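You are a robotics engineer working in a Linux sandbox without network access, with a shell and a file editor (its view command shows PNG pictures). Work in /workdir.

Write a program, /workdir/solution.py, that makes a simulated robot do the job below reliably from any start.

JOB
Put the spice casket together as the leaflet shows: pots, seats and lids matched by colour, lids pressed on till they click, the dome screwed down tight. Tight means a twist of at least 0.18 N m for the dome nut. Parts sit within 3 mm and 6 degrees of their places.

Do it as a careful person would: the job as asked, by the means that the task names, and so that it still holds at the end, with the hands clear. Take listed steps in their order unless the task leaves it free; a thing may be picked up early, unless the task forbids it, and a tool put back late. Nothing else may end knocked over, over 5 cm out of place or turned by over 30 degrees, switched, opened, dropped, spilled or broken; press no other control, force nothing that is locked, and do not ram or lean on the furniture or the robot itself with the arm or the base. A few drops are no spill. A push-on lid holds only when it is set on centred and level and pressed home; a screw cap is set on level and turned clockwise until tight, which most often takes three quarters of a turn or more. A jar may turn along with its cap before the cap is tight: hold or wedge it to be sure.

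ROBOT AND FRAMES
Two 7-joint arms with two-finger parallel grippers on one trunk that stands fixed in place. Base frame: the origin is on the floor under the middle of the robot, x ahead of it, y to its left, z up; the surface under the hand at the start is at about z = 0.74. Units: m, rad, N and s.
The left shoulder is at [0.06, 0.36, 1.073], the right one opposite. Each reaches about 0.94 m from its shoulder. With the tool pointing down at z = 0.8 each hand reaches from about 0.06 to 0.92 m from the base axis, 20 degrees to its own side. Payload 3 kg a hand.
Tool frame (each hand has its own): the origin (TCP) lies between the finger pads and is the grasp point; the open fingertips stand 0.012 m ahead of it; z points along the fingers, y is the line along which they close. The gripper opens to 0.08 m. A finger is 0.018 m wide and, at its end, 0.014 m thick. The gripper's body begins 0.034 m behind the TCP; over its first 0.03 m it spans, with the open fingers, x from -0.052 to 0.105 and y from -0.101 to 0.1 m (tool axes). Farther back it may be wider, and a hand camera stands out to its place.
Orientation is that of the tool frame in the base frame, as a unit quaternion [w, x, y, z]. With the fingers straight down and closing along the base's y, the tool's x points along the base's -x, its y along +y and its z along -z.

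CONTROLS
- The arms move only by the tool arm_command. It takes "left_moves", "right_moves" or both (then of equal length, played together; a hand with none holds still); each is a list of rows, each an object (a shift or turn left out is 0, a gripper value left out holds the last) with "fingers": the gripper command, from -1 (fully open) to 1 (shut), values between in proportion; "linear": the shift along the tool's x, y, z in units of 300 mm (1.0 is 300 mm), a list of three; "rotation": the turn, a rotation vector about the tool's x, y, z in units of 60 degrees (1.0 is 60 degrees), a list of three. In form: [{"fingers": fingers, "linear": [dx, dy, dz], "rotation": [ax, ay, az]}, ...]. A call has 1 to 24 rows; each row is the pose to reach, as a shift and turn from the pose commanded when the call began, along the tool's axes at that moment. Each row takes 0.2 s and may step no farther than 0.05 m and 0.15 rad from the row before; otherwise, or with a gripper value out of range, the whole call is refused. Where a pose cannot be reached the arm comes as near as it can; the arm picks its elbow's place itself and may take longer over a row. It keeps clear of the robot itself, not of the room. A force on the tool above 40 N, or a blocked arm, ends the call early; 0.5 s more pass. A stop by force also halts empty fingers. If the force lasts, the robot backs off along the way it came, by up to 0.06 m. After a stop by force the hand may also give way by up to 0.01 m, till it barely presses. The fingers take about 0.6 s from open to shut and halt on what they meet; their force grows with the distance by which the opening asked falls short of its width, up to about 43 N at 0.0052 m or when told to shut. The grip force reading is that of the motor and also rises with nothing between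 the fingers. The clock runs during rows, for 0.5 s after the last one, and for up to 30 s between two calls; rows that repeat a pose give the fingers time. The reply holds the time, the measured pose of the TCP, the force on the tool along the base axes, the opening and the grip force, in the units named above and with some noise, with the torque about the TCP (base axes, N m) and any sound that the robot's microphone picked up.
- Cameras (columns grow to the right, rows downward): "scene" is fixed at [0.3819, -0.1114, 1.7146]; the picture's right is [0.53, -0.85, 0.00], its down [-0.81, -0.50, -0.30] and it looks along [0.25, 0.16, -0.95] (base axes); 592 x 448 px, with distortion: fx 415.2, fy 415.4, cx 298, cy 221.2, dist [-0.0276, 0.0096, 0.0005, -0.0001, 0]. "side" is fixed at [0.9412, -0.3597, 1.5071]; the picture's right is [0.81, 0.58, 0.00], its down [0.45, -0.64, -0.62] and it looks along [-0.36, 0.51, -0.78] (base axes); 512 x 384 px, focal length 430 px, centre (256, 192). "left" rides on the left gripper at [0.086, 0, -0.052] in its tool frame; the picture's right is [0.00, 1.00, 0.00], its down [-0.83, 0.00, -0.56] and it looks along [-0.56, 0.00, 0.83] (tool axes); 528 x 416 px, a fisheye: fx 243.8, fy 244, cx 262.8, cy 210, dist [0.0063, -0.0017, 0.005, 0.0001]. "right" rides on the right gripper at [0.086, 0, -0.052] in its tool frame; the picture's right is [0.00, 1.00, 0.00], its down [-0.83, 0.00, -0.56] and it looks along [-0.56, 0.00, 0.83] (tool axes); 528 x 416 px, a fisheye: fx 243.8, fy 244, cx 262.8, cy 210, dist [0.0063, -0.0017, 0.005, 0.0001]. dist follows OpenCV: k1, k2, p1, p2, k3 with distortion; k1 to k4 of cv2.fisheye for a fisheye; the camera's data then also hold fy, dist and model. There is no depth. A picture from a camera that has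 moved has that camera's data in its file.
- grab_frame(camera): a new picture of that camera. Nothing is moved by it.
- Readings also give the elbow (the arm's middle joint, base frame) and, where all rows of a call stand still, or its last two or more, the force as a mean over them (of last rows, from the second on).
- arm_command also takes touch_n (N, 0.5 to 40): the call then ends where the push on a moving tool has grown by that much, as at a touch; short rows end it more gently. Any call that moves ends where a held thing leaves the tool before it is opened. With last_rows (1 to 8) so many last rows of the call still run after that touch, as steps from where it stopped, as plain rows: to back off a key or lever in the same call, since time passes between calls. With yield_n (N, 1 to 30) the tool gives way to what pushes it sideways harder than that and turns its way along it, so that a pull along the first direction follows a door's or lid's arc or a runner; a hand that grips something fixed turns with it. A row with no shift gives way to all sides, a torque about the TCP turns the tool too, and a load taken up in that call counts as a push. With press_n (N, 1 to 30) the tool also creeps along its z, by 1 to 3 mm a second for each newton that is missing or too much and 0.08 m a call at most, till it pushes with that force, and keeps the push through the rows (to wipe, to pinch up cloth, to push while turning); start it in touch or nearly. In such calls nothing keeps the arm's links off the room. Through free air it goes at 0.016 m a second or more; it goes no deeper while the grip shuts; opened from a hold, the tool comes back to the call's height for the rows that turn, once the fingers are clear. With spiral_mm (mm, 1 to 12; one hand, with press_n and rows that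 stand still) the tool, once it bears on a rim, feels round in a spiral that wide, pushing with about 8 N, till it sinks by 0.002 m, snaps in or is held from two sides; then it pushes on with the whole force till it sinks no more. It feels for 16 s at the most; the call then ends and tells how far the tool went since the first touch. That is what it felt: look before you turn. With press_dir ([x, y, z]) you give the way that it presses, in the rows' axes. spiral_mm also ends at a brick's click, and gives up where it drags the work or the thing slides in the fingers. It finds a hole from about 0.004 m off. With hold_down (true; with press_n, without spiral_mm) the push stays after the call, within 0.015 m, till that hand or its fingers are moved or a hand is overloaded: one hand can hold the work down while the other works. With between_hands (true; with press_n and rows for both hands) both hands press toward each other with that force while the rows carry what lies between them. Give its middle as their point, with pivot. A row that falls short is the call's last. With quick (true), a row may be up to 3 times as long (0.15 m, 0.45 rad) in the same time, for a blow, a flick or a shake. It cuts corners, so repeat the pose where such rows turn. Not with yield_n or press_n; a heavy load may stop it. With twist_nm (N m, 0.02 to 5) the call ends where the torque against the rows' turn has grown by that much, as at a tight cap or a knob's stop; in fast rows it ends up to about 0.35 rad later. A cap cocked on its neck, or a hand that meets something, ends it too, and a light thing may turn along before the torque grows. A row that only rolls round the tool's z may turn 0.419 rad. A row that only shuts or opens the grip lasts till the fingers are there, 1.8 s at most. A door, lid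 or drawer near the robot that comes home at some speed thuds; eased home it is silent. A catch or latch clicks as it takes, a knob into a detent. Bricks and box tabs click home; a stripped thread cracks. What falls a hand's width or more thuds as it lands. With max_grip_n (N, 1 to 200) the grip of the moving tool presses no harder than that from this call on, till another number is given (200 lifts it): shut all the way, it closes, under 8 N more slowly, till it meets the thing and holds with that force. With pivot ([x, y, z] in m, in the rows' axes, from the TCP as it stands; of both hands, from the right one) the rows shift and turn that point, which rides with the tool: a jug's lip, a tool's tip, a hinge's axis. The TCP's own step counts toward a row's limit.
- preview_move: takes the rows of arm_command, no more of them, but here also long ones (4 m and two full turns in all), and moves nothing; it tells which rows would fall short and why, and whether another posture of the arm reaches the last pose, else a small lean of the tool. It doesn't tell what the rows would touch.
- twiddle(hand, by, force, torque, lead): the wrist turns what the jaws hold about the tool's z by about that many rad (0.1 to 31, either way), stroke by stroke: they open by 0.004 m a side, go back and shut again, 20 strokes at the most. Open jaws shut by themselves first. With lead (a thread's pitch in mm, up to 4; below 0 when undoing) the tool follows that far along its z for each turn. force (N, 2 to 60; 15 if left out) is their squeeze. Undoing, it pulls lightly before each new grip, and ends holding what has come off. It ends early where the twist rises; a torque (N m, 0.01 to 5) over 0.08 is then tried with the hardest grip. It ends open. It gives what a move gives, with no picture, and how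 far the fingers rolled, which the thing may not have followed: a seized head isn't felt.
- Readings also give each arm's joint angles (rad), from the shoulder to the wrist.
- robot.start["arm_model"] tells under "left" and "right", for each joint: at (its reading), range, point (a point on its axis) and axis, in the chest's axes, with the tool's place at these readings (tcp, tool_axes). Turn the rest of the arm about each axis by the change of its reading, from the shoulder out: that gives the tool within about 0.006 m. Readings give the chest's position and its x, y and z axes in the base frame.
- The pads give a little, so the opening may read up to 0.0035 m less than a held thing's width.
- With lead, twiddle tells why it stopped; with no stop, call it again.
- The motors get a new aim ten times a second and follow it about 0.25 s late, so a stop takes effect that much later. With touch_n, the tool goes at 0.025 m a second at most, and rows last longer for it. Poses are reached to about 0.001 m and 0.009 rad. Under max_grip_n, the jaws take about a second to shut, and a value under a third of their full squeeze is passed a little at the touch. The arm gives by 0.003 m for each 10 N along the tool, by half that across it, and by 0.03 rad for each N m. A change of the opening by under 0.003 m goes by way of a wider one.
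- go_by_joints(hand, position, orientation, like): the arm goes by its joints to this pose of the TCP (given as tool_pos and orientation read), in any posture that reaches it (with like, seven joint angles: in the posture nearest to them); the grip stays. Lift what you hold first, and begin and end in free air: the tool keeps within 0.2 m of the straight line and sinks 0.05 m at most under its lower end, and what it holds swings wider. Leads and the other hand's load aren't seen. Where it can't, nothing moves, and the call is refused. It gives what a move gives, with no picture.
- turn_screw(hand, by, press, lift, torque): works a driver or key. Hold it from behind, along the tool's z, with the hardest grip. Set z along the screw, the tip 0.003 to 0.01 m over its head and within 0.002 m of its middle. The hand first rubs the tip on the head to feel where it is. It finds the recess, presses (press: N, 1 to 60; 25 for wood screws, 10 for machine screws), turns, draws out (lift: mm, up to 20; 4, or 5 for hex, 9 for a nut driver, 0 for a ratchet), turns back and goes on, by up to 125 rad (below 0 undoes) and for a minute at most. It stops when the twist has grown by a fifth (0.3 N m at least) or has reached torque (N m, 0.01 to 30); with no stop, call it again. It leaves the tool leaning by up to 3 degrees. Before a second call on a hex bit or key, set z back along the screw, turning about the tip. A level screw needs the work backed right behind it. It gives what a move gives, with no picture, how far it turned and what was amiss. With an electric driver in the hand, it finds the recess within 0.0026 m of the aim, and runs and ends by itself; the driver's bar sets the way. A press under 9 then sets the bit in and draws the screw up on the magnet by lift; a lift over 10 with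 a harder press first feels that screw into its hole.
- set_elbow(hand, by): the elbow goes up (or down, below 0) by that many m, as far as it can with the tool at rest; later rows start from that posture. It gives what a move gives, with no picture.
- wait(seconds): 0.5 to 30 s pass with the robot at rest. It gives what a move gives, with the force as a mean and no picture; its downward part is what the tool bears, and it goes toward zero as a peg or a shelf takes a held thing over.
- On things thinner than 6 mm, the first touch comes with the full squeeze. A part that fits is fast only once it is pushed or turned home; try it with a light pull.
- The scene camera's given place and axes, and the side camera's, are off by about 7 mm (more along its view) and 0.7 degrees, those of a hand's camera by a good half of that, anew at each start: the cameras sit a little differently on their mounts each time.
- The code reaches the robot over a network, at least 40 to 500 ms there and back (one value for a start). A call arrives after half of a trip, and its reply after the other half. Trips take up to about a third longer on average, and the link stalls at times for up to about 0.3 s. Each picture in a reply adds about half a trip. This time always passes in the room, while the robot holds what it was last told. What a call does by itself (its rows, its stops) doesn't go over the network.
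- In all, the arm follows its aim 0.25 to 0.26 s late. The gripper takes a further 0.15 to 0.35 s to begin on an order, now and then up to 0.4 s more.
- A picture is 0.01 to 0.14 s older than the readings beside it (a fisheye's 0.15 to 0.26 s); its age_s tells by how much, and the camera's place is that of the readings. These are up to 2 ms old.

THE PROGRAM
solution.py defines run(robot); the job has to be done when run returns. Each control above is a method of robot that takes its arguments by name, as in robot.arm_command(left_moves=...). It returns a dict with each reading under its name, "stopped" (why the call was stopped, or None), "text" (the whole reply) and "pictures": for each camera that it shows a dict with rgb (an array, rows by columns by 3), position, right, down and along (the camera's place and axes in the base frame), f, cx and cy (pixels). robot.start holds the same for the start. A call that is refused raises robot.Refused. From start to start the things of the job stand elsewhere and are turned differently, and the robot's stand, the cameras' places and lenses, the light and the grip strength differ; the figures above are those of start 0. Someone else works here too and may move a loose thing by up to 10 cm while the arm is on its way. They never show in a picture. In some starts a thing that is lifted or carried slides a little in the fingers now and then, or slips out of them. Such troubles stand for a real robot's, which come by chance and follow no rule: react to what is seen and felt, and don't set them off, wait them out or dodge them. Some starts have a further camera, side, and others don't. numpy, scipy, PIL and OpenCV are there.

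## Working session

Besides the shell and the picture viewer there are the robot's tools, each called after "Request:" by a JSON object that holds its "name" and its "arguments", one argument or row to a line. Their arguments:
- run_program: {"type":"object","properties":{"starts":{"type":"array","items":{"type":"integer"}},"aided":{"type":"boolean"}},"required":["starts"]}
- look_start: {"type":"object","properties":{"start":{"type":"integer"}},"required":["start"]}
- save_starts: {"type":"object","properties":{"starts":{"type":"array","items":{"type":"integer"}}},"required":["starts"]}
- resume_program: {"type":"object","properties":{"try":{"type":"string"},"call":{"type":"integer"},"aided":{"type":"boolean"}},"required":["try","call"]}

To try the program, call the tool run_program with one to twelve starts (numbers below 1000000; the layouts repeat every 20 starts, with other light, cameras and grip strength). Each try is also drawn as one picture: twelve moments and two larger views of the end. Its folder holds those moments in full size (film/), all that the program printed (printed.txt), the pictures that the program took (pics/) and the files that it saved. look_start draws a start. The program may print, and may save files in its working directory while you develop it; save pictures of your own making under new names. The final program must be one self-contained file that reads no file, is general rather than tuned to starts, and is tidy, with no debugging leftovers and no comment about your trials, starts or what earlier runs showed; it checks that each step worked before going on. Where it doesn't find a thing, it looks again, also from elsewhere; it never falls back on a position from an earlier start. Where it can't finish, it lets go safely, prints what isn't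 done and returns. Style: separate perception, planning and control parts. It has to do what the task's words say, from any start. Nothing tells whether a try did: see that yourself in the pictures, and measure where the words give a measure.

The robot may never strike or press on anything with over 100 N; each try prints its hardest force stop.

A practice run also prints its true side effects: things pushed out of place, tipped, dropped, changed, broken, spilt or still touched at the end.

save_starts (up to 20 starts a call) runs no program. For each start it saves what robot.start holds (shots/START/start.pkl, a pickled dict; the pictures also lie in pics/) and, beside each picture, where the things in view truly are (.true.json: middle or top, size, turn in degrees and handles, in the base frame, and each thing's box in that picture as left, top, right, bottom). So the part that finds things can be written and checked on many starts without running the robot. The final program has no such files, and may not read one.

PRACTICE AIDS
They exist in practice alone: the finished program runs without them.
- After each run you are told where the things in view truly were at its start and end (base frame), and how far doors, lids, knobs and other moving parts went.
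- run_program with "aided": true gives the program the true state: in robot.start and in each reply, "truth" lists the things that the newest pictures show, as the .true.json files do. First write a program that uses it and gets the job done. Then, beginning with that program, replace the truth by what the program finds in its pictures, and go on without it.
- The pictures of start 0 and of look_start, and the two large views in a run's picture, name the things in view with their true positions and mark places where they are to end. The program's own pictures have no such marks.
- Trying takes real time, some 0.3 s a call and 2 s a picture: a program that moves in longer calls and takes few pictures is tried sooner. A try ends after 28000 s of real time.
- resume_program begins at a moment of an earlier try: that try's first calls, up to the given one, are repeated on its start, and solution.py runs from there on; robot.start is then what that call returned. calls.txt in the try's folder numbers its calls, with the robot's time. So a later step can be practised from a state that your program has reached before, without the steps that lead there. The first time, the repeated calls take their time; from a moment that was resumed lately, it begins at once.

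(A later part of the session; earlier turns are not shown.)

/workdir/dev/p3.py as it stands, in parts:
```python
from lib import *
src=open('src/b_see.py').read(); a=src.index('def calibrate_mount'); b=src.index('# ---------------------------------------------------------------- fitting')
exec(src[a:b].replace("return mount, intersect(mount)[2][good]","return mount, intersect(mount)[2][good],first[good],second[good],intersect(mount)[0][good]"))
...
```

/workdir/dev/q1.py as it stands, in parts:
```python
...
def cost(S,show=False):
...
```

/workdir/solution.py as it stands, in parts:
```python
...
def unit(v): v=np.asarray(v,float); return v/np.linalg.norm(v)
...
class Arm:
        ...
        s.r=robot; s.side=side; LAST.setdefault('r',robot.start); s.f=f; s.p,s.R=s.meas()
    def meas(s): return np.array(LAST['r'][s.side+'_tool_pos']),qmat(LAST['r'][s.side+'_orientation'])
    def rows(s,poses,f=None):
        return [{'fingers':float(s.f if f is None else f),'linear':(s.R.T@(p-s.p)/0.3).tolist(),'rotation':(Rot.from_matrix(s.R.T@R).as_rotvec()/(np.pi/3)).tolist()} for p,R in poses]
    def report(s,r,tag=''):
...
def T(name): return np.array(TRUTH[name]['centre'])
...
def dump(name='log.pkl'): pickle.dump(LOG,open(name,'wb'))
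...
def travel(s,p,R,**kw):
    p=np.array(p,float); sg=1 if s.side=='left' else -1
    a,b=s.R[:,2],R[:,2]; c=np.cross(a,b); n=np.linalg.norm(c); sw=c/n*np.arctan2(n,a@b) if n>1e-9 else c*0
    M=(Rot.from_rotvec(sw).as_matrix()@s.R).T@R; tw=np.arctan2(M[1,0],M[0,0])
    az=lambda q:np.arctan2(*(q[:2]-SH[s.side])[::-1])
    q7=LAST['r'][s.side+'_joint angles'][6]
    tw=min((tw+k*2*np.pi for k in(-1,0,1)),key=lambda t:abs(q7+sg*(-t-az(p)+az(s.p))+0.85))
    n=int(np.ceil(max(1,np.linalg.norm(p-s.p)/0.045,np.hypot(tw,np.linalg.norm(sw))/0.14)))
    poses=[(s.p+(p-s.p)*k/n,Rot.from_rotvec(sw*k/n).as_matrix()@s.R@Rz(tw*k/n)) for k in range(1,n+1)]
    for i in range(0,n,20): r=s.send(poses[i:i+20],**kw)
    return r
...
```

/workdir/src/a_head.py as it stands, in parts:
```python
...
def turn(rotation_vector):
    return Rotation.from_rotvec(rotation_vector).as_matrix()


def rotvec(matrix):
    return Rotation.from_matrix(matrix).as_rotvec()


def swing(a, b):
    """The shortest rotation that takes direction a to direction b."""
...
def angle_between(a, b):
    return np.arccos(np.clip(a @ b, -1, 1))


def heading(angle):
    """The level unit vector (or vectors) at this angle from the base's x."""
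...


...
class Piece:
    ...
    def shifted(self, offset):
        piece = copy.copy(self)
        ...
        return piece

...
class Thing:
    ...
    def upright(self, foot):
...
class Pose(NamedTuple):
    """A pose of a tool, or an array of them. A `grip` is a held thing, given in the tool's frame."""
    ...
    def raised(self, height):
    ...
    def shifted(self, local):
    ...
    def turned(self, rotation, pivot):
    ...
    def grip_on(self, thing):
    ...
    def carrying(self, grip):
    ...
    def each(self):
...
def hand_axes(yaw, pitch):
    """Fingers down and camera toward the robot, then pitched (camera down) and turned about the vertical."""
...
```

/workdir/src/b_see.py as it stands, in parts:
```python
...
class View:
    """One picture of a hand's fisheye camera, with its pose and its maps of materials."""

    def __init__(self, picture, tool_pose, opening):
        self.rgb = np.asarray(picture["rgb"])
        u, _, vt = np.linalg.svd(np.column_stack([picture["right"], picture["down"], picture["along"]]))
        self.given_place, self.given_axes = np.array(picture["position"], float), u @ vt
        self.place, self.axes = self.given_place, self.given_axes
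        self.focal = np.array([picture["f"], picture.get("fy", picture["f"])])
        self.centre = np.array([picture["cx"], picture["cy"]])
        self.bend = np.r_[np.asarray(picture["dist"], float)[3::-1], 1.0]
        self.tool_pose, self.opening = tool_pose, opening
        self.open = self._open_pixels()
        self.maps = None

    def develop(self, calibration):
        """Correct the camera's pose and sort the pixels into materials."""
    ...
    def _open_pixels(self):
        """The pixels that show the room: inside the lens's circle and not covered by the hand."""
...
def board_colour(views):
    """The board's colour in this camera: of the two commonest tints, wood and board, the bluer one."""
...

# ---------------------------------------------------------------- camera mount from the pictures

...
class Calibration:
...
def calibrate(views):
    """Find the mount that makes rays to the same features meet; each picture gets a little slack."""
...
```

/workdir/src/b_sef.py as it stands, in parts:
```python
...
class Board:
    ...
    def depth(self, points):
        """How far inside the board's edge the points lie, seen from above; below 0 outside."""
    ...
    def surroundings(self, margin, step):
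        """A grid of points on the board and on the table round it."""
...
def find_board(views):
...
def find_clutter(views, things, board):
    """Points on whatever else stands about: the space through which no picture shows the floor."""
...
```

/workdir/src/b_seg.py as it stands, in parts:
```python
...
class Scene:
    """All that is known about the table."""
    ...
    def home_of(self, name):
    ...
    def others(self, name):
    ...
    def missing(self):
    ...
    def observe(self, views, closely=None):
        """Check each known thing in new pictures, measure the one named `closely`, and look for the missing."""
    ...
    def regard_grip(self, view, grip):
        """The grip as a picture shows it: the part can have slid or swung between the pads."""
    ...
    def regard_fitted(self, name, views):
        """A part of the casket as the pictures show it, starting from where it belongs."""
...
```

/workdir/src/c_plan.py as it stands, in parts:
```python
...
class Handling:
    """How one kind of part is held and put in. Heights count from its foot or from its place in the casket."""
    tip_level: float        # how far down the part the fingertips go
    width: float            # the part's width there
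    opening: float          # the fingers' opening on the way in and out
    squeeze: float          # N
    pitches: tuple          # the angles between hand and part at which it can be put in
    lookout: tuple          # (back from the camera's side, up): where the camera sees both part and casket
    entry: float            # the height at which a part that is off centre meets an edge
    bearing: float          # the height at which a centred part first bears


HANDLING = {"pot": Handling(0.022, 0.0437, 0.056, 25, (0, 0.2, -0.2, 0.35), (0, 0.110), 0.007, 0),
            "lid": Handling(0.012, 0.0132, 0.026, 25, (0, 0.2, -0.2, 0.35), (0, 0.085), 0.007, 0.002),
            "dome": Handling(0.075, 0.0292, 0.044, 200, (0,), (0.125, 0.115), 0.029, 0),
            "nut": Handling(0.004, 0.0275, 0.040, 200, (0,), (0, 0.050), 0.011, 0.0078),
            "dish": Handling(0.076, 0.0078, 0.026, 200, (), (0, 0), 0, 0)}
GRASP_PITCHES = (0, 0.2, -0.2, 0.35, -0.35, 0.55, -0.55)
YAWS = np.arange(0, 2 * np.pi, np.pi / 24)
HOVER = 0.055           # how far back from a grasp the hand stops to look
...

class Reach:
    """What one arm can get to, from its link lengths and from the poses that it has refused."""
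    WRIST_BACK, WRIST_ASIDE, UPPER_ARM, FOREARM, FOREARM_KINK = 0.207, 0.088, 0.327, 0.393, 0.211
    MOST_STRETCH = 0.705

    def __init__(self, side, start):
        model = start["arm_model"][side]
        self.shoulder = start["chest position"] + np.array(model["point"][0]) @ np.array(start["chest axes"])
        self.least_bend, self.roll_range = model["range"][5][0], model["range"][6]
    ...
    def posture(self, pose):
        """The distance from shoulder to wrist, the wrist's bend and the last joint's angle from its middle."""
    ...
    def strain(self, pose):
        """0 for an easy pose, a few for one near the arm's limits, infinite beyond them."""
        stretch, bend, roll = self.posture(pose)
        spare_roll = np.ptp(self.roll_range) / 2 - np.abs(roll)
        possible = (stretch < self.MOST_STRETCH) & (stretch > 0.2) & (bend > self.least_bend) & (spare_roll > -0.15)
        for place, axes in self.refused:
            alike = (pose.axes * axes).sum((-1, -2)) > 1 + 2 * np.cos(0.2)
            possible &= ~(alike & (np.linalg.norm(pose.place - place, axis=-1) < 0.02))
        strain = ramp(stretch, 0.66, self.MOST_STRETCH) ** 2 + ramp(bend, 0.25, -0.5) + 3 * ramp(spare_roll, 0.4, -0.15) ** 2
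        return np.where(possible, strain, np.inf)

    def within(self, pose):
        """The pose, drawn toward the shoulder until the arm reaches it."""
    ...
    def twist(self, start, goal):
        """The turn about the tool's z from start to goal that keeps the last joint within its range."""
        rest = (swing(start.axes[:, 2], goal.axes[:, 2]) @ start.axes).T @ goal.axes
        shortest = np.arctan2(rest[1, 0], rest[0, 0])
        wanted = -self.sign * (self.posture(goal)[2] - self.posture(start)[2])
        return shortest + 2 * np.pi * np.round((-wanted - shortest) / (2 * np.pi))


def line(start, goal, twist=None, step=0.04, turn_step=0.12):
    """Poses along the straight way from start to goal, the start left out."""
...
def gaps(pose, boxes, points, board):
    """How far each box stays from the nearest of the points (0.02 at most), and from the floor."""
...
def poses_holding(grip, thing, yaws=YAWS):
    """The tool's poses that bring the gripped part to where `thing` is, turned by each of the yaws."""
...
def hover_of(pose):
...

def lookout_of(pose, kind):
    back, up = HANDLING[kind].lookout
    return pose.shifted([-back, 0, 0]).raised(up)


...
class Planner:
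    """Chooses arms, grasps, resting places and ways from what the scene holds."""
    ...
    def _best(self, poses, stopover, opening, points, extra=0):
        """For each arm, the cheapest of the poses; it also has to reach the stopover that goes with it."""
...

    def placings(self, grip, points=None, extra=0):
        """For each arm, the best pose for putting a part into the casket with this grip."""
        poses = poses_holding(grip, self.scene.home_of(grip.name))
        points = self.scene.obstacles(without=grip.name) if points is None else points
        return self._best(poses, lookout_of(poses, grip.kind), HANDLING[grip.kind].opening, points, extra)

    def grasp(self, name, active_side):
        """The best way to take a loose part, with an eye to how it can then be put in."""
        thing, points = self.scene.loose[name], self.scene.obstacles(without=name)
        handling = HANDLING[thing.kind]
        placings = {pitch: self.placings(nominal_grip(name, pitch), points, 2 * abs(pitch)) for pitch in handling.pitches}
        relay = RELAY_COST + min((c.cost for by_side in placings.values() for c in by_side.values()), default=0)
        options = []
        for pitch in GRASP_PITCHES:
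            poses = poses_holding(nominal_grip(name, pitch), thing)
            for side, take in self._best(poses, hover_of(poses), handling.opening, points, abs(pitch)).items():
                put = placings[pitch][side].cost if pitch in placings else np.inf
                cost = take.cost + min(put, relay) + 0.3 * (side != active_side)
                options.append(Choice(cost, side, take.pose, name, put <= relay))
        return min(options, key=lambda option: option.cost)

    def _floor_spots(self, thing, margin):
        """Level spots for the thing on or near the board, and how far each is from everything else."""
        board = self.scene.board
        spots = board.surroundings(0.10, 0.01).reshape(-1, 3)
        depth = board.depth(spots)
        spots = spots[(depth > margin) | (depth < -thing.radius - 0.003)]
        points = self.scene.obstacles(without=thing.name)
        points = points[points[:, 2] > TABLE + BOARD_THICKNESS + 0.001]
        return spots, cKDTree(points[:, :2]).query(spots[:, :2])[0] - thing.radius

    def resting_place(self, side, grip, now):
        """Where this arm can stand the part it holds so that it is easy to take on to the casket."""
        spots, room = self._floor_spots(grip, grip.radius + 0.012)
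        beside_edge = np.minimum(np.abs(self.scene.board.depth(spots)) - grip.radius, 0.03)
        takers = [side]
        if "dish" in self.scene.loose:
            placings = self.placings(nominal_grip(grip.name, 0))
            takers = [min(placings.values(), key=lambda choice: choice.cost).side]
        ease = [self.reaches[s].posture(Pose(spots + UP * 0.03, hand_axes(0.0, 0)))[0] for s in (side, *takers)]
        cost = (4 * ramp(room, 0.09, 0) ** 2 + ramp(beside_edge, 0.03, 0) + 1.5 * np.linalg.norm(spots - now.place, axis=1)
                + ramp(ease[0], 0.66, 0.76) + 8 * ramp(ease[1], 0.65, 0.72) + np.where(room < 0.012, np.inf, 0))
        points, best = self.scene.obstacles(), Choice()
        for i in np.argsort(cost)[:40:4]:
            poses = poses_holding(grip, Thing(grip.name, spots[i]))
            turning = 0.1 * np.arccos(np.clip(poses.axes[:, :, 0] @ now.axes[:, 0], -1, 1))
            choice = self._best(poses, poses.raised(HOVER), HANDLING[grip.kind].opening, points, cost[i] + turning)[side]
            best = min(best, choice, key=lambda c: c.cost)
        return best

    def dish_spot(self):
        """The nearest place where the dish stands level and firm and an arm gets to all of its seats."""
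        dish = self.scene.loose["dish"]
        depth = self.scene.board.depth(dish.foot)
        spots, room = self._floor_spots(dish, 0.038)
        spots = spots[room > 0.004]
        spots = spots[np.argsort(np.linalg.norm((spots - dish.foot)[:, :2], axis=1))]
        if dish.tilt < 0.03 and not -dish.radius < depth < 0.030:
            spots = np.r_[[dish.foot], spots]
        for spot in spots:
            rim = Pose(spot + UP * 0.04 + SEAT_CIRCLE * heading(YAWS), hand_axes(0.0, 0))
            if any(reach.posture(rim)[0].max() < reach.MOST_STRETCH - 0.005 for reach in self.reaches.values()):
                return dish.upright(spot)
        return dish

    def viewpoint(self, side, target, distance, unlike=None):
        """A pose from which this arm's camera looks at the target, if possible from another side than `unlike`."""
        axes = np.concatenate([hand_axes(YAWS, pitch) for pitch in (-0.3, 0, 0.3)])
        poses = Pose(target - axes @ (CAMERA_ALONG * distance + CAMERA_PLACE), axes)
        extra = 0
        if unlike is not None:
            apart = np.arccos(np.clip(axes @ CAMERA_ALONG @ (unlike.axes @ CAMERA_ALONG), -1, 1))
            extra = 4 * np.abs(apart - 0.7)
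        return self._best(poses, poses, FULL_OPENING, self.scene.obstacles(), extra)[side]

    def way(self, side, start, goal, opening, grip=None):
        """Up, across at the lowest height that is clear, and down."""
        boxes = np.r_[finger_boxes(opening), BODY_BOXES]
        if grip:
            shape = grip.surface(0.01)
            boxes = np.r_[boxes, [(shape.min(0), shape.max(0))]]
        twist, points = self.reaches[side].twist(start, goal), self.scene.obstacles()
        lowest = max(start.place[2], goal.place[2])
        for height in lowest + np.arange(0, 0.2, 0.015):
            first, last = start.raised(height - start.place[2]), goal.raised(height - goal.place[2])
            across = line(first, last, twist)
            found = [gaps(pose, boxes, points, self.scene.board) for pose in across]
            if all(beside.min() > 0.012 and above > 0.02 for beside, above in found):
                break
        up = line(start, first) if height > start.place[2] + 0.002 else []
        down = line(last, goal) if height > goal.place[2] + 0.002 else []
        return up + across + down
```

```bash
cd /workdir && python - <<'E'
s=open('src/c_plan.py').read()
s=s.replace("lookout: tuple          # (back from the camera's side, up): where the camera sees both part and casket","lookout: tuple          # where the dish lies in the tool's frame when the camera sees both it and the part")
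s=s.replace("(0, 0.110), 0.007","(0.04, 0, 0.16), 0.007").replace("(0, 0.085), 0.007","(0.04, 0, 0.15), 0.007").replace("(0.125, 0.115)","(0.125, 0, 0.215)").replace("(0, 0.050)","(0.005, 0, 0.17)").replace("(), (0, 0), 0, 0","(), (), 0, 0")
s=s.replace('''def lookout_of(pose, kind):
    back, up = HANDLING[kind].lookout
    return pose.shifted([-back, 0, 0]).raised(up)
''','''def lookout_of(pose, kind, dish):
    return Pose(dish.foot - pose.axes @ HANDLING[kind].lookout, pose.axes)
''')
s=s.replace("return self._best(poses, lookout_of(poses, grip.kind), HANDLING[grip.kind].opening, points, extra)","lookouts = lookout_of(poses, grip.kind, self.scene.loose[\"dish\"])\n        return self._best(poses, lookouts, HANDLING[grip.kind].opening, points, extra)")
s=s.replace("points, 2 * abs(pitch))","points, 5 * abs(pitch))")
s=s.replace("def _floor_spots(self, thing, margin):","def _floor_spots(self, thing, margin, step):").replace("board.surroundings(0.10, 0.01)","board.surroundings(0.10, step)").replace("grip.radius + 0.012)\n","grip.radius + 0.012, 0.01)\n").replace("self._floor_spots(dish, 0.038)","self._floor_spots(dish, 0.038, 0.003)")
a=s.index("        lowest = max(start"); 
s=s[:a]+'''        for height in min(start.place[2], goal.place[2]) + np.arange(0, 0.25, 0.015):
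            first, last = (pose.raised(max(height - pose.place[2], 0)) for pose in (start, goal))
            found = (gaps(pose, boxes, points, self.scene.board) for pose in [first] + line(first, last, twist, 0.02))
            if all(beside.min() > 0.012 and above > 0.02 for beside, above in found):
                break
        up = line(start, first) if height > start.place[2] else []
        down = line(last, goal) if height > goal.place[2] else []
        return up + line(first, last, twist) + down
'''
s+='''

PARK = (0.40, 0.50, 1.08)
OVERVIEWS = [(0.50, 0.15, 1.08, 0.0, -0.3), (0.45, 0.35, 1.12, 0.0, 0.0), (0.45, -0.05, 1.12, 0.0, 0.0)]
SURVEY = [(-0.04, -0.18, 0.20, 1.3, -0.55), (0.01, -0.04, 0.17, 0.75, 0.35), (-0.08, 0.17, 0.18, 0.7, -0.55),
          (-0.18, -0.08, 0.17, 0.35, 0.25), (-0.08, -0.02, 0.17, -0.7, -0.55), (-0.01, 0.20, 0.18, -1.8, 0.3),
          (-0.02, -0.06, 0.17, -1.9, 0.35), (0.0, 0.02, 0.24, -2.2, -0.5)]
SURVEY_ASIDE = {"left": 0.10, "right": -0.22}


def sided_pose(side, x, y, z, yaw=0.0, pitch=0.0):
    """A pose given for the left hand; the right hand gets its mirror image."""
    mirror = 1 if side == "left" else -1
    return Pose(np.array([x, mirror * y, z]), hand_axes(mirror * yaw, pitch))


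def survey_poses(side, reach, board):
    """Poses over this arm's end of the board that look at it from many sides."""
    centre = board.centre + [0, SURVEY_ASIDE[side], 0]
    poses = [sided_pose(side, *row) for row in SURVEY]
    return [reach.within(Pose(centre + pose.place, pose.axes)) for pose in poses]
'''
open('src/c_plan.py','w').write(s)
s=open('src/b_see.py').read()
s=s.replace('''        self.open = self._open_pixels()
        self.place = self.place - UP * calibration.rise
''','''        self.place, self.tool_pose = self.place - UP * calibration.rise, self.given_pose.raised(-calibration.rise)
        self.open = self._open_pixels()
''').replace("self.tool_pose, self.opening = tool_pose, opening","self.given_pose = self.tool_pose = tool_pose\n        self.opening = opening")
open('src/b_see.py','w').write(s)
E
cat > src/d_act.py <<'E'


# ======================================================================================
# Control
# ======================================================================================

class Trouble(Exception):
    """A step did not go as planned."""


class OutOfReach(Trouble):
    """The arm cannot take the planned pose; nothing has moved."""


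class Arm:
    """Moves one arm and reads its senses. All moves start from the measured pose."""

    def __init__(self, robot, readings, side):
        self.robot, self.readings, self.side = robot, readings, side
        self.reach = Reach(side, robot.start)
        self.calibration = None
        self.heard = ""

    def read(self, name):
        return np.array(self.readings[f"{self.side}_{name}"], float)

    @property
    def rise(self):
        return self.calibration.rise if self.calibration else 0.0

    @property
    def pose(self):
        axes = Rotation.from_quat(np.roll(self.read("orientation"), -1)).as_matrix()
        return Pose(self.read("tool_pos") - UP * self.rise, axes)

    def _rows(self, poses, opening=None):
        place, axes = self.pose
        fingers = {} if opening is None else {"fingers": 1 - 2 * opening / FULL_OPENING}
        return {f"{self.side}_moves": [{"linear": ((pose.place - place) @ axes / 0.3).tolist(),
                                        "rotation": (rotvec(axes.T @ pose.axes) * 3 / np.pi).tolist(), **fingers}
                                       for pose in poses]}

    def send(self, poses, opening=None, **options):
        """Run up to 24 rows; gives the reason if they were stopped."""
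        reply = self.robot.arm_command(**self._rows(poses, opening), **options)
        self.readings.update(reply)
        self.heard += str(reply.get("heard", ""))
        return reply["stopped"]

    def can_follow(self, poses):
        chosen = np.unique(np.linspace(0, len(poses) - 1, 24).round().astype(int))
        return "fall short" not in self.robot.preview_move(**self._rows([poses[i] for i in chosen]))["text"]

    def follow(self, poses, opening=None):
        for first in range(0, len(poses), 24):
            part = poses[first:first + 24]
            stopped = self.send(part, opening)
            if stopped:
                raise Trouble(f"the {self.side} arm was stopped: {stopped}")
            if np.linalg.norm(self.pose.place - part[-1].place) > 0.008:
                self.reach.refused.append(poses[-1])
                raise Trouble(f"the {self.side} arm fell short")

    def settle(self, goal, point=(0, 0, 0)):
        """Go straight to the goal and correct until this point of the tool is where it belongs."""
        for _ in range(5):
            self.follow(line(self.pose, goal, step=0.02) + [goal])
            pose = self.pose
            if (np.linalg.norm(pose.shifted(point).place - goal.shifted(point).place) < 0.0005
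                    and np.linalg.norm(rotvec(pose.axes.T @ goal.axes)) < 0.008):
                break

    def feel(self, shift, force, step=0.003):
        """Shift the tool slowly; tells whether it met something that pushed back with this force."""
        pose = self.pose
        step = max(step, np.linalg.norm(shift) / 23.5)
        return bool(self.send(line(pose, Pose(pose.place + shift, pose.axes), step=step), touch_n=force))

    def lift(self, height):
        self.follow(line(self.pose, self.pose.raised(height), step=0.02))

    def ease_off(self):
        """Take the arm's spring out of a downward push."""
        push = self.read("force")[2]
        if push > 2:
            self.send([self.pose.raised(0.0004 * (push - 1))])

    def open(self, opening):
        self.send([self.pose] * 2, opening)

    def shut(self, squeeze):
        self.send([self.pose] * 2, 0.0, max_grip_n=squeeze)

    def look(self):
        self.readings.update(self.robot.wait(seconds=0.5))
        picture = self.robot.grab_frame(camera=self.side)["pictures"][self.side]
        view = View(picture, self.pose.raised(self.rise), float(self.read("width")))
        return view.develop(self.calibration) if self.calibration else view

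    def spare_roll(self, way):
        """How far the last joint lets the tool turn about its z: clockwise from above for way 1, else back."""
        low, high = self.reach.roll_range
        roll = self.read("joint angles")[6]
        return (high - roll if way * self.reach.sign > 0 else roll - low) - 0.3

    def roll(self, angle, step, pivot=None, **options):
        """Turn about the tool's z, by 24 steps at most; gives the reason if the turn was stopped."""
        pose = self.pose
        count = int(np.clip(np.ceil(abs(angle) / step), 1, 24))
        angles = np.sign(angle) * np.minimum(step * np.arange(1, count + 1), abs(angle))
        pivot = pose.place if pivot is None else pivot
        return self.send([pose.turned(turn(a * pose.axes[:, 2]), pivot) for a in angles], **options)


class Assembler:
    """Does the job step by step, checks each step and tries again where one went wrong."""

    def __init__(self, robot):
        readings = dict(robot.start)
        self.arms = {side: Arm(robot, readings, side) for side in ("left", "right")}
        self.arm = None         # the arm at work; the other one is parked
        self.grip = None        # the part that it holds
        self.scene = self.planner = None

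    # ------------------------------------------------------------ getting about

    def go(self, goal, opening=None, then=()):
        """Travel to the goal, if the arm can also do the poses that are to follow it."""
        arm = self.arm
        if self.planner:
            way = self.planner.way(arm.side, arm.pose, goal, max(opening or 0, arm.read("width")), self.grip)
        else:
            way = line(arm.pose, goal, arm.reach.twist(arm.pose, goal))
        if not arm.can_follow(way + list(then)):
            arm.reach.refused += [goal, *then]
            raise OutOfReach(f"the {arm.side} arm cannot get there")
        arm.follow(way, opening)

    def park(self):
        if self.arm:
            self.go(sided_pose(self.arm.side, *PARK), FULL_OPENING)
            self.arm = None

    def use(self, side):
        if self.arm is not self.arms[side]:
            self.park()
            self.arm = self.arms[side]

    # ------------------------------------------------------------ looking

    def views_from(self, poses):
        for pose in poses:
            try:
                self.go(pose, FULL_OPENING)
            except OutOfReach:
                continue
            yield self.arm.look()

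    def survey(self):
        """Find the board, calibrate both hand cameras and find everything on the table."""
        self.use("right")
        self.use("left")
        board, overviews = None, []
        for view in self.views_from(sided_pose("left", *row) for row in OVERVIEWS):
            overviews.append(view.develop(Calibration(np.zeros(6), 0.0, board_colour([view]))))
            board = find_board(overviews)
            if board:
                break
        else:
            raise Trouble("the work board is not to be seen")
        views = []
        for side, earlier in (("left", overviews), ("right", [])):
            self.use(side)
            own = earlier + list(self.views_from(survey_poses(side, self.arm.reach, board)))
            self.arm.calibration = calibrate(own)
            views += [view.develop(self.arm.calibration) for view in own]
        self.scene = Scene(find_board(views) or board)
        self.scene.observe(views)
        self.scene.clutter = find_clutter(views, self.scene.others(None), self.scene.board)
        self.planner = Planner(self.scene, {side: arm.reach for side, arm in self.arms.items()})

    def look_for(self, names):
        """Look round, with one hand and then the other, until the places of these things are known."""
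        first = self.arm.side if self.arm else "left"
        for side in sorted(self.arms, key=lambda side: side != first):
            if not set(names) & set(self.scene.missing()):
                return
            self.use(side)
            views = []
            for view in self.views_from(survey_poses(side, self.arm.reach, self.scene.board)):
                views.append(view)
                if len(views) % 2 == 0:
                    self.scene.observe(views)
                    if not set(names) & set(self.scene.missing()):
                        return
        raise Trouble("not found: " + ", ".join(set(names) & set(self.scene.missing())))

    def look_aside(self, target):
        """A second picture of the target, from another direction than the hand's present one."""
        choice = self.planner.viewpoint(self.arm.side, target, 0.2, unlike=self.arm.pose)
        return list(self.views_from([choice.pose] if choice.pose else []))

    def look_while_holding(self, closely=None):
        """Check the grip and the table in one picture."""
        view = self.arm.look()
        self.check_hold()
        self.grip = self.scene.regard_grip(view, self.grip)
        if self.scene.held.support < 0.6 * FOUND:
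            raise Trouble(f"the {self.grip.name} does not lie in the hand as it should")
        self.scene.observe([view], closely)
        return view

    # ------------------------------------------------------------ taking and putting down

    def holds(self, kind):
        return abs(self.arm.read("width") - HANDLING[kind].width) < 0.003

    def check_hold(self):
        if not self.holds(self.grip.kind):
            raise Trouble(f"the {self.grip.name} has slipped from the fingers")

    def take(self, choice):
        """Look at the part from close by and take it; tells whether it was still where it was expected."""
        name, scene = choice.name, self.scene
        expected, hover = scene.loose[name], hover_of(choice.pose)
        handling = HANDLING[expected.kind]
        self.use(choice.side)
        arm, views = self.arm, []
        if expected.tilt > 0.03:
            aside = self.planner.viewpoint(arm.side, expected.middle, 0.17, unlike=hover)
            views += self.views_from([aside.pose] if aside.pose else [])
        self.go(hover, handling.opening, then=[choice.pose])
        scene.observe(views + [arm.look()], closely=name)
        thing = scene.loose.get(name)
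        if not thing or np.linalg.norm(thing.middle - expected.middle) > 0.006 or angle_between(thing.axis, expected.axis) > 0.2:
            return False

        grip = choice.pose.grip_on(expected)
        goal = poses_holding(grip, thing.at(thing.foot, swing(expected.axis, thing.axis) @ expected.axes), [0.0]).each()[0]
        arm.settle(goal.shifted([0, 0, -0.026]))
        if arm.feel(goal.place - arm.pose.place, 5, step=0.005):
            raise Trouble(f"the hand met something beside the {name}")
        arm.shut(handling.squeeze)
        if not self.holds(thing.kind):
            raise Trouble(f"the fingers did not close on the {name}")
        grip = arm.pose.grip_on(scene.loose.pop(name))
        self.grip = grip.at(grip.foot * [1, 0, 1], swing(grip.axis, unit(grip.axis * [1, 0, 1])) @ grip.axes)
        scene.held = arm.pose.carrying(self.grip)
        return True

    def let_go(self):
        """Open the fingers and rise from the part; gives the part as it was left."""
        self.arm.ease_off()
        thing = self.arm.pose.carrying(self.grip)
        self.grip = self.scene.held = None
        self.arm.open(HANDLING[thing.kind].opening)
        self.arm.lift(0.03)
        return thing

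    def put_down(self, goal):
        """Stand the held part on the board or the table."""
        arm, place = self.arm, goal.carrying(self.grip)
        self.go(goal.raised(0.025), then=[goal])
        self.look_while_holding()
        goal = poses_holding(self.grip, place, np.arange(-0.2, 0.21, 0.01))
        goal = max(goal.each(), key=lambda pose: np.trace(pose.axes.T @ arm.pose.axes))
        arm.settle(goal.raised(0.008), self.grip.foot)
        touched = arm.feel(-UP * 0.022, 4)
        self.check_hold()
        if not touched or abs(arm.pose.carrying(self.grip).foot[2] - place.foot[2]) > 0.005:
            arm.lift(0.02)
            raise Trouble(f"the {place.name} did not come to stand")
        self.scene.loose[place.name] = self.let_go()
        arm.lift(HOVER - 0.03)
        self.scene.observe([arm.look()], closely=place.name)

    def set_aside(self):
        if self.grip.kind == "dish":
            goal = poses_holding(self.grip, self.dish_spot, [0.0]).each()[0]
        else:
            goal = self.planner.resting_place(self.arm.side, self.grip, self.arm.pose).pose
        if not goal:
            raise Trouble(f"there is no room for the {self.grip.name}")
        self.put_down(goal)

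    # ------------------------------------------------------------ putting a part in

    def line_up(self):
        """Bring the held part over the casket and look at both; gives the pose that puts the part in."""
        name, scene, arm = self.grip.name, self.scene, self.arm
        for _ in range(8):
            if "dish" not in scene.loose or self.planner.dish_spot() is not scene.loose["dish"]:
                raise Trouble("the dish is no longer where it was")
            choice = self.planner.placings(self.grip, near=arm.pose)[arm.side]
            if choice.cost > 9:
                raise Trouble(f"the {name} cannot be put in with this grip")
            lookout = lookout_of(choice.pose, self.grip.kind, scene.loose["dish"])
            if not scene.held.support or not near(lookout, arm.pose):
                try:
                    self.go(lookout, then=[choice.pose.raised(0.1), choice.pose])
                except OutOfReach:
                    continue
                view = self.look_while_holding(closely="dish")
                continue
            home = scene.home_of(name)
            base = {"lid": f"{self.grip.colour} pot", "nut": "post"}.get(self.grip.kind)
            shift = scene.regard_fitted(base, [view]).foot - scene.home_of(base).foot if base else 0
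            return Pose(choice.pose.place + shift, choice.pose.axes), home.at(home.foot + shift)
        raise Trouble(f"no way was found to put the {name} in")

    def height_over(self, home):
        self.check_hold()
        return (self.arm.pose.carrying(self.grip).foot - home.foot)[2]

    def lower_in(self, goal, home):
        """Lower the held part until it bears; tells whether it went in rather than onto an edge."""
        arm, handling = self.arm, HANDLING[self.grip.kind]
        self.go(goal.raised(handling.entry + 0.02))
        arm.settle(goal.raised(handling.entry + 0.004), self.grip.foot)
        arm.feel(-UP * (handling.entry - handling.bearing + 0.012), 4)
        return -0.004 < self.height_over(home) - handling.bearing < min((handling.entry - handling.bearing) / 2, 0.004)

    def press_home(self):
        """Press the lid until it clicks."""
        for force in (12, 10):
            if "snap" not in self.arm.heard:
                self.arm.feel(-UP * 0.012, force, step=0.0015)
        return "snap" in self.arm.heard

    def screw_tight(self, home):
        """Turn the nut clockwise, stroke by stroke, until the twist shows that it is tight."""
        arm, handling = self.arm, HANDLING["nut"]
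        tight = False
        for stroke in range(20):
            axis = arm.pose.carrying(self.grip).foot
            if stroke:
                arm.ease_off()
                arm.open(handling.opening)
                level = arm.pose.place[2]
                arm.roll(-arm.spare_roll(-1), 0.38)
                arm.settle(Pose(np.r_[axis[:2], level], swing(arm.pose.axes[:, 2], -UP) @ arm.pose.axes))
                arm.shut(handling.squeeze)
                self.grip = self.grip.at(self.grip.foot * [0, 0, 1], np.diag([1.0, -1.0, -1.0]))
                axis = None
            else:
                arm.roll(-arm.spare_roll(-1), 0.12, axis, press_n=3)
            if tight:
                if arm.roll(0.9, 0.04, twist_nm=0.28, press_n=8):
                    return True
            while arm.spare_roll(1) > 0.1 and not tight:
                late = self.height_over(home) < 0.0018
                step = 0.12 if late or not stroke else 0.35
                tight = bool(arm.roll(arm.spare_roll(1), step, axis, twist_nm=0.14, press_n=8 if late else 5))
            if tight and self.height_over(home) > 0.003:
                return False
        return False

    def put_in(self):
        """Put the held part into its place in the casket and see that it is there."""
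        name, kind, arm, scene = self.grip.name, self.grip.kind, self.arm, self.scene
        for _ in range(4):
            scene.held.support = 0.0
            goal, home = self.line_up()
            arm.heard = ""
            done = self.lower_in(goal, home)
            if done and kind == "lid":
                done = self.press_home()
            if done and kind == "nut":
                done = self.screw_tight(home)
            if done:
                break
            arm.lift(HANDLING[kind].entry + 0.02)
        else:
            raise Trouble(f"the {name} does not go in")
        self.let_go()
        scene.fitted.append(name)
        self.go(lookout_of(goal, "nut" if kind == "dome" else kind, scene.loose["dish"]).raised(0.03 * (kind in ("dome", "nut"))))
        views = [arm.look()]
        scene.observe(views, closely="dish")
        seen = scene.regard_fitted(name, views)
        if seen.support < 0.6 * FOUND or np.linalg.norm(seen.foot - scene.home_of(name).foot) > 0.0025:
            scene.fitted.remove(name)
            raise Trouble(f"the {name} is not in its place")
        print(f"{name}: in place")

    # ------------------------------------------------------------ the whole job

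    def advance(self, names):
        """Deal with one of these parts, or with the dish if it has to be moved first."""
        self.look_for(["dish", *names])
        self.dish_spot = self.planner.dish_spot()
        if self.dish_spot is not self.scene.loose["dish"]:
            names = ["dish"]
        side = self.arm.side if self.arm else None
        choice = min((self.planner.grasp(name, side) for name in names), key=lambda choice: choice.cost)
        if not np.isfinite(choice.cost):
            raise Trouble("out of reach: " + ", ".join(names))
        if self.take(choice):
            self.put_in() if choice.direct else self.set_aside()

    def recover(self):
        """Get the hand empty and clear after a step that went wrong."""
        if self.grip and self.holds(self.grip.kind):
            self.set_aside()
        elif self.arm:
            self.grip = self.scene.held = None
            if self.arm.pose.place[2] < TABLE + 0.16:
                self.arm.open(min(self.arm.read("width") + 0.012, FULL_OPENING))
                self.arm.lift(0.05)
            self.scene.observe([self.arm.look()])

    def run(self):
        self.survey()
        troubled = False
        for _ in range(60):
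            names = next(filter(None, ([name for name in step if name not in self.scene.fitted] for step in STEPS)), None)
            if not names:
                break
            try:
                if troubled:
                    self.recover()
                    troubled = False
                self.advance(names)
            except OutOfReach:
                troubled = bool(self.grip)
            except Trouble as trouble:
                print(f"trouble: {trouble}")
                troubled = True
        self.park()


def run(robot):
    Assembler(robot).run()
E
python - <<'E'
s=open('/workdir/src/c_plan.py').read()
s=s.replace('''    def placings(self, grip, points=None, extra=0):
        """For each arm, the best pose for putting a part into the casket with this grip."""
        poses = poses_holding(grip, self.scene.home_of(grip.name))
''','''    def placings(self, grip, points=None, extra=0, near=None):
        """For each arm, the best pose for putting a part into the casket with this grip."""
        poses = poses_holding(grip, self.scene.home_of(grip.name))
        if near:
            extra = extra + 0.3 * np.sqrt(turning(poses, near))
''')
s=s.replace('''            turning = 0.1 * np.arccos(np.clip(poses.axes[:, :, 0] @ now.axes[:, 0], -1, 1))
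            choice = self._best(poses, poses.raised(HOVER), HANDLING[grip.kind].opening, points, cost[i] + turning)[side]
''','''            extra = cost[i] + 0.1 * turning(poses, now)
            choice = self._best(poses, poses.raised(HOVER), HANDLING[grip.kind].opening, points, extra)[side]
''')
s=s.replace('''            alike = (pose.axes * axes).sum((-1, -2)) > 1 + 2 * np.cos(0.2)
            possible &= ~(alike & (np.linalg.norm(pose.place - place, axis=-1) < 0.02))
''','''            possible &= ~near(pose, refused)
''').replace("for place, axes in self.refused:","for refused in self.refused:")
s=s.replace('''class Reach:''','''def turning(a, b):
    """The angle between the attitudes of two poses."""
    return np.arccos(np.clip(((a.axes * b.axes).sum((-1, -2)) - 1) / 2, -1, 1))


def near(a, b):
    return (turning(a, b) < 0.2) & (np.linalg.norm(a.place - b.place, axis=-1) < 0.025)


class Reach:''')
a=s.index("        depth = self.scene.board.depth(dish.foot)"); b=s.index("    def viewpoint")
s=s[:a]+'''
        def reached(spot):
            rim = Pose(spot + UP * 0.04 + SEAT_CIRCLE * heading(YAWS), hand_axes(0.0, 0))
            return any(reach.posture(rim)[0].max() < reach.MOST_STRETCH - 0.005 for reach in self.reaches.values())

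        if dish.tilt < 0.03 and not -dish.radius / 2 < self.scene.board.depth(dish.foot) < 0.030 and reached(dish.foot):
            return dish
        spots, room = self._floor_spots(dish, 0.038, 0.003)
        spots = spots[room > 0.004]
        spots = spots[np.argsort(np.linalg.norm((spots - dish.foot)[:, :2], axis=1))]
        return next((dish.upright(spot) for spot in spots if reached(spot)), dish)

'''+s[b:]
s=s.replace("        wanted = -self.sign * (self.posture(goal)[2] - self.posture(start)[2])\n        return shortest + 2 * np.pi * np.round((-wanted - shortest) / (2 * np.pi))","        wanted = self.sign * (self.posture(goal)[2] - self.posture(start)[2])\n        return shortest + 2 * np.pi * np.round((wanted - shortest) / (2 * np.pi))")
open('/workdir/src/c_plan.py','w').write(s)
E
cat > dev/tail.py <<'E'


# ---- development harness (not part of the final program)
import pickle, time, traceback
np.set_printoptions(suppress=True, linewidth=250, precision=1)
_LOG = open('log.txt', 'w'); _VIEWS = []; _TRUTH = {}; _CLOCK = [0]; _T0 = time.process_time()
_N = {'casket dish': 'dish', 'engraved dome': 'dome', 'dome nut': 'nut'}
for _c in COLOURS: _N[_c + ' spice pot'] = _c + ' pot'; _N[_c + ' pot lid'] = _c + ' lid'
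def _log(*a): _LOG.write(f'{_CLOCK[0]:6.1f} ' + ' '.join(str(x) for x in a) + '\n'); _LOG.flush()
_print = print
def print(*a):
    _log('PRINT', *a)
    if 'in place' not in str(a[0]): _print(round(_CLOCK[0]), *a)
class _Spy:
    def __init__(s, r): s.r = r; s.start = r.start; s.Refused = r.Refused; s.n = 0; s.last = r.start
    def __getattr__(s, name):
        def call(**k):
            r = getattr(s.r, name)(**k); s.n += 1; _CLOCK[0] = r.get('clock', _CLOCK[0])
            for t in r.get('truth') or []:
                if t['name'] in _N: _TRUTH[_N[t['name']]] = dict(t, when=s.n)
            if 'clock' in r and 'left_tool_pos' in r: s.last = r
            side = 'left' if 'left_moves' in k else 'right'
            extra = ' / '.join(l for l in r['text'].split('\n') if not l.startswith(('clock', 'left_', 'right_', 'chest', 'left joints', 'right joints', 'stops so far', 'stopped in')))
            if name == 'arm_command':
                rows = k[side + '_moves']
                _log(f'  #{s.n} {side[0]} {len(rows)}r', np.array(rows[-1]['linear']) * 300, (np.array(rows[-1]['rotation']) * 60).round().astype(int), {a: round(float(b), 2) for a, b in k.items() if 'moves' not in a} or '', '->', np.array(r[side + '_tool_pos']) * 1000, 'F', r[side + '_force'], 'Tz', r[side + '_ft_torque'][2], 'w', round(r[side + '_width'] * 1000, 1), r[side + '_grasp_force'], 'q', np.array(r[side + '_joint angles'])[[2, 4, 5, 6]], extra)
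            elif name == 'grab_frame':
                _VIEWS.append(dict(cam=k['camera'], tag='cal' if _JOB[0].planner is None else 'work', n=s.n, pic=r['pictures'][k['camera']], truth=r.get('truth'), read={a: b for a, b in s.last.items() if a not in ('truth', 'pictures', 'text')}))
                _log(f'  #{s.n} picture {len(_VIEWS) - 1}')
            elif 'would fall short' in extra or 'heard' in extra: _log(f'  #{s.n}', name, extra[:300])
            return r
        return call
def _desc(t):
    s = f'{t.name} {t.middle * 1000} tilt {np.degrees(t.tilt):.1f} sup {t.support:.2f}'
    if t.name in _TRUTH: T = _TRUTH[t.name]; s += f" | err {(t.middle - T['centre']) * 1000} true tilt {T['tilt']} (#{T['when']})"
    return s
def _wrap(cls, name, after=None, before=None):
    old = getattr(cls, name)
    def new(self, *a, **k):
        state = before(self, *a, **k) if before else None
        r = old(self, *a, **k)
        if after: after(self, r, state, *a, **k)
        return r
    setattr(cls, name, new)
def _observed(s, r, old, views, closely=None):
    for n, t in s.loose.items():
        if old.get(n) is not t: _log('SEE', _desc(t))
    if s.missing(): _log('MISSING', s.missing())
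_wrap(Scene, 'observe', _observed, lambda s, *a, **k: dict(s.loose))
_wrap(Scene, 'regard_grip', lambda s, r, st, v, g: _log('GRIP', _desc(s.held), 'moved', (r.middle - g.middle) * 1000, np.degrees(rotvec(r.axes @ g.axes.T)), 'foot', r.foot * 1000, 'pitch', round(np.degrees(np.arctan2(r.axis[0], -r.axis[2])), 1)))
_wrap(Scene, 'regard_fitted', lambda s, r, st, n, v: _log('FITTED', _desc(r), 'off home', (r.foot - s.home_of(n).foot) * 1000))
_wrap(Assembler, 'take', None, lambda s, c: _log('TAKE', c.name, c.side, f'cost {c.cost:.1f} direct {c.direct} z', c.pose.axes[:, 2] * 10, f'cpu {time.process_time() - _T0:.0f}'))
_wrap(Assembler, 'height_over', lambda s, r, st, h: _log(f'HEIGHT {r * 1000:.1f}'))
_wrap(Assembler, 'set_aside', None, lambda s: _log('ASIDE'))
_JOB = [None]
def run(robot):
    _JOB[0] = job = Assembler(_Spy(robot))
    try: job.run()
    except Exception: _log(traceback.format_exc()); _print(traceback.format_exc()[-700:])
    _print('fitted', len(job.scene.fitted) if job.scene else None, 'clock', _CLOCK[0], 'cpu', round(time.process_time() - _T0))
    pickle.dump(_VIEWS, open('log.pkl', 'wb'))
    pickle.dump({s: a.calibration and vars(a.calibration) for s, a in job.arms.items()}, open('cal.pkl', 'wb'))
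E
cat > mk.sh <<'E'
#!/bin/bash
cd /workdir
if [ "$1" = final ]; then cat src/*.py > solution.py; else cat src/*.py dev/tail.py > solution.py; fi
python -m py_compile solution.py && wc -l solution.py; rm -rf __pycache__
E
chmod +x mk.sh; ./mk.sh; python -m pyflakes solution.py 2>&1 | head; grep -h "heard" runs/006_start13/calls.txt | head -2 | cut -c1-300
```

```text
1565 solution.py
python3.13: No module named pyflakes
```

```bash
cd /workdir && python - <<'E'
s=open('src/d_act.py').read()
s=s.replace('''self.heard += str(reply.get("heard", ""))''','''self.heard += reply["text"].partition("heard")[2]''')
open('src/d_act.py','w').write(s)
E
./mk.sh
```

```text
1565 solution.py
```

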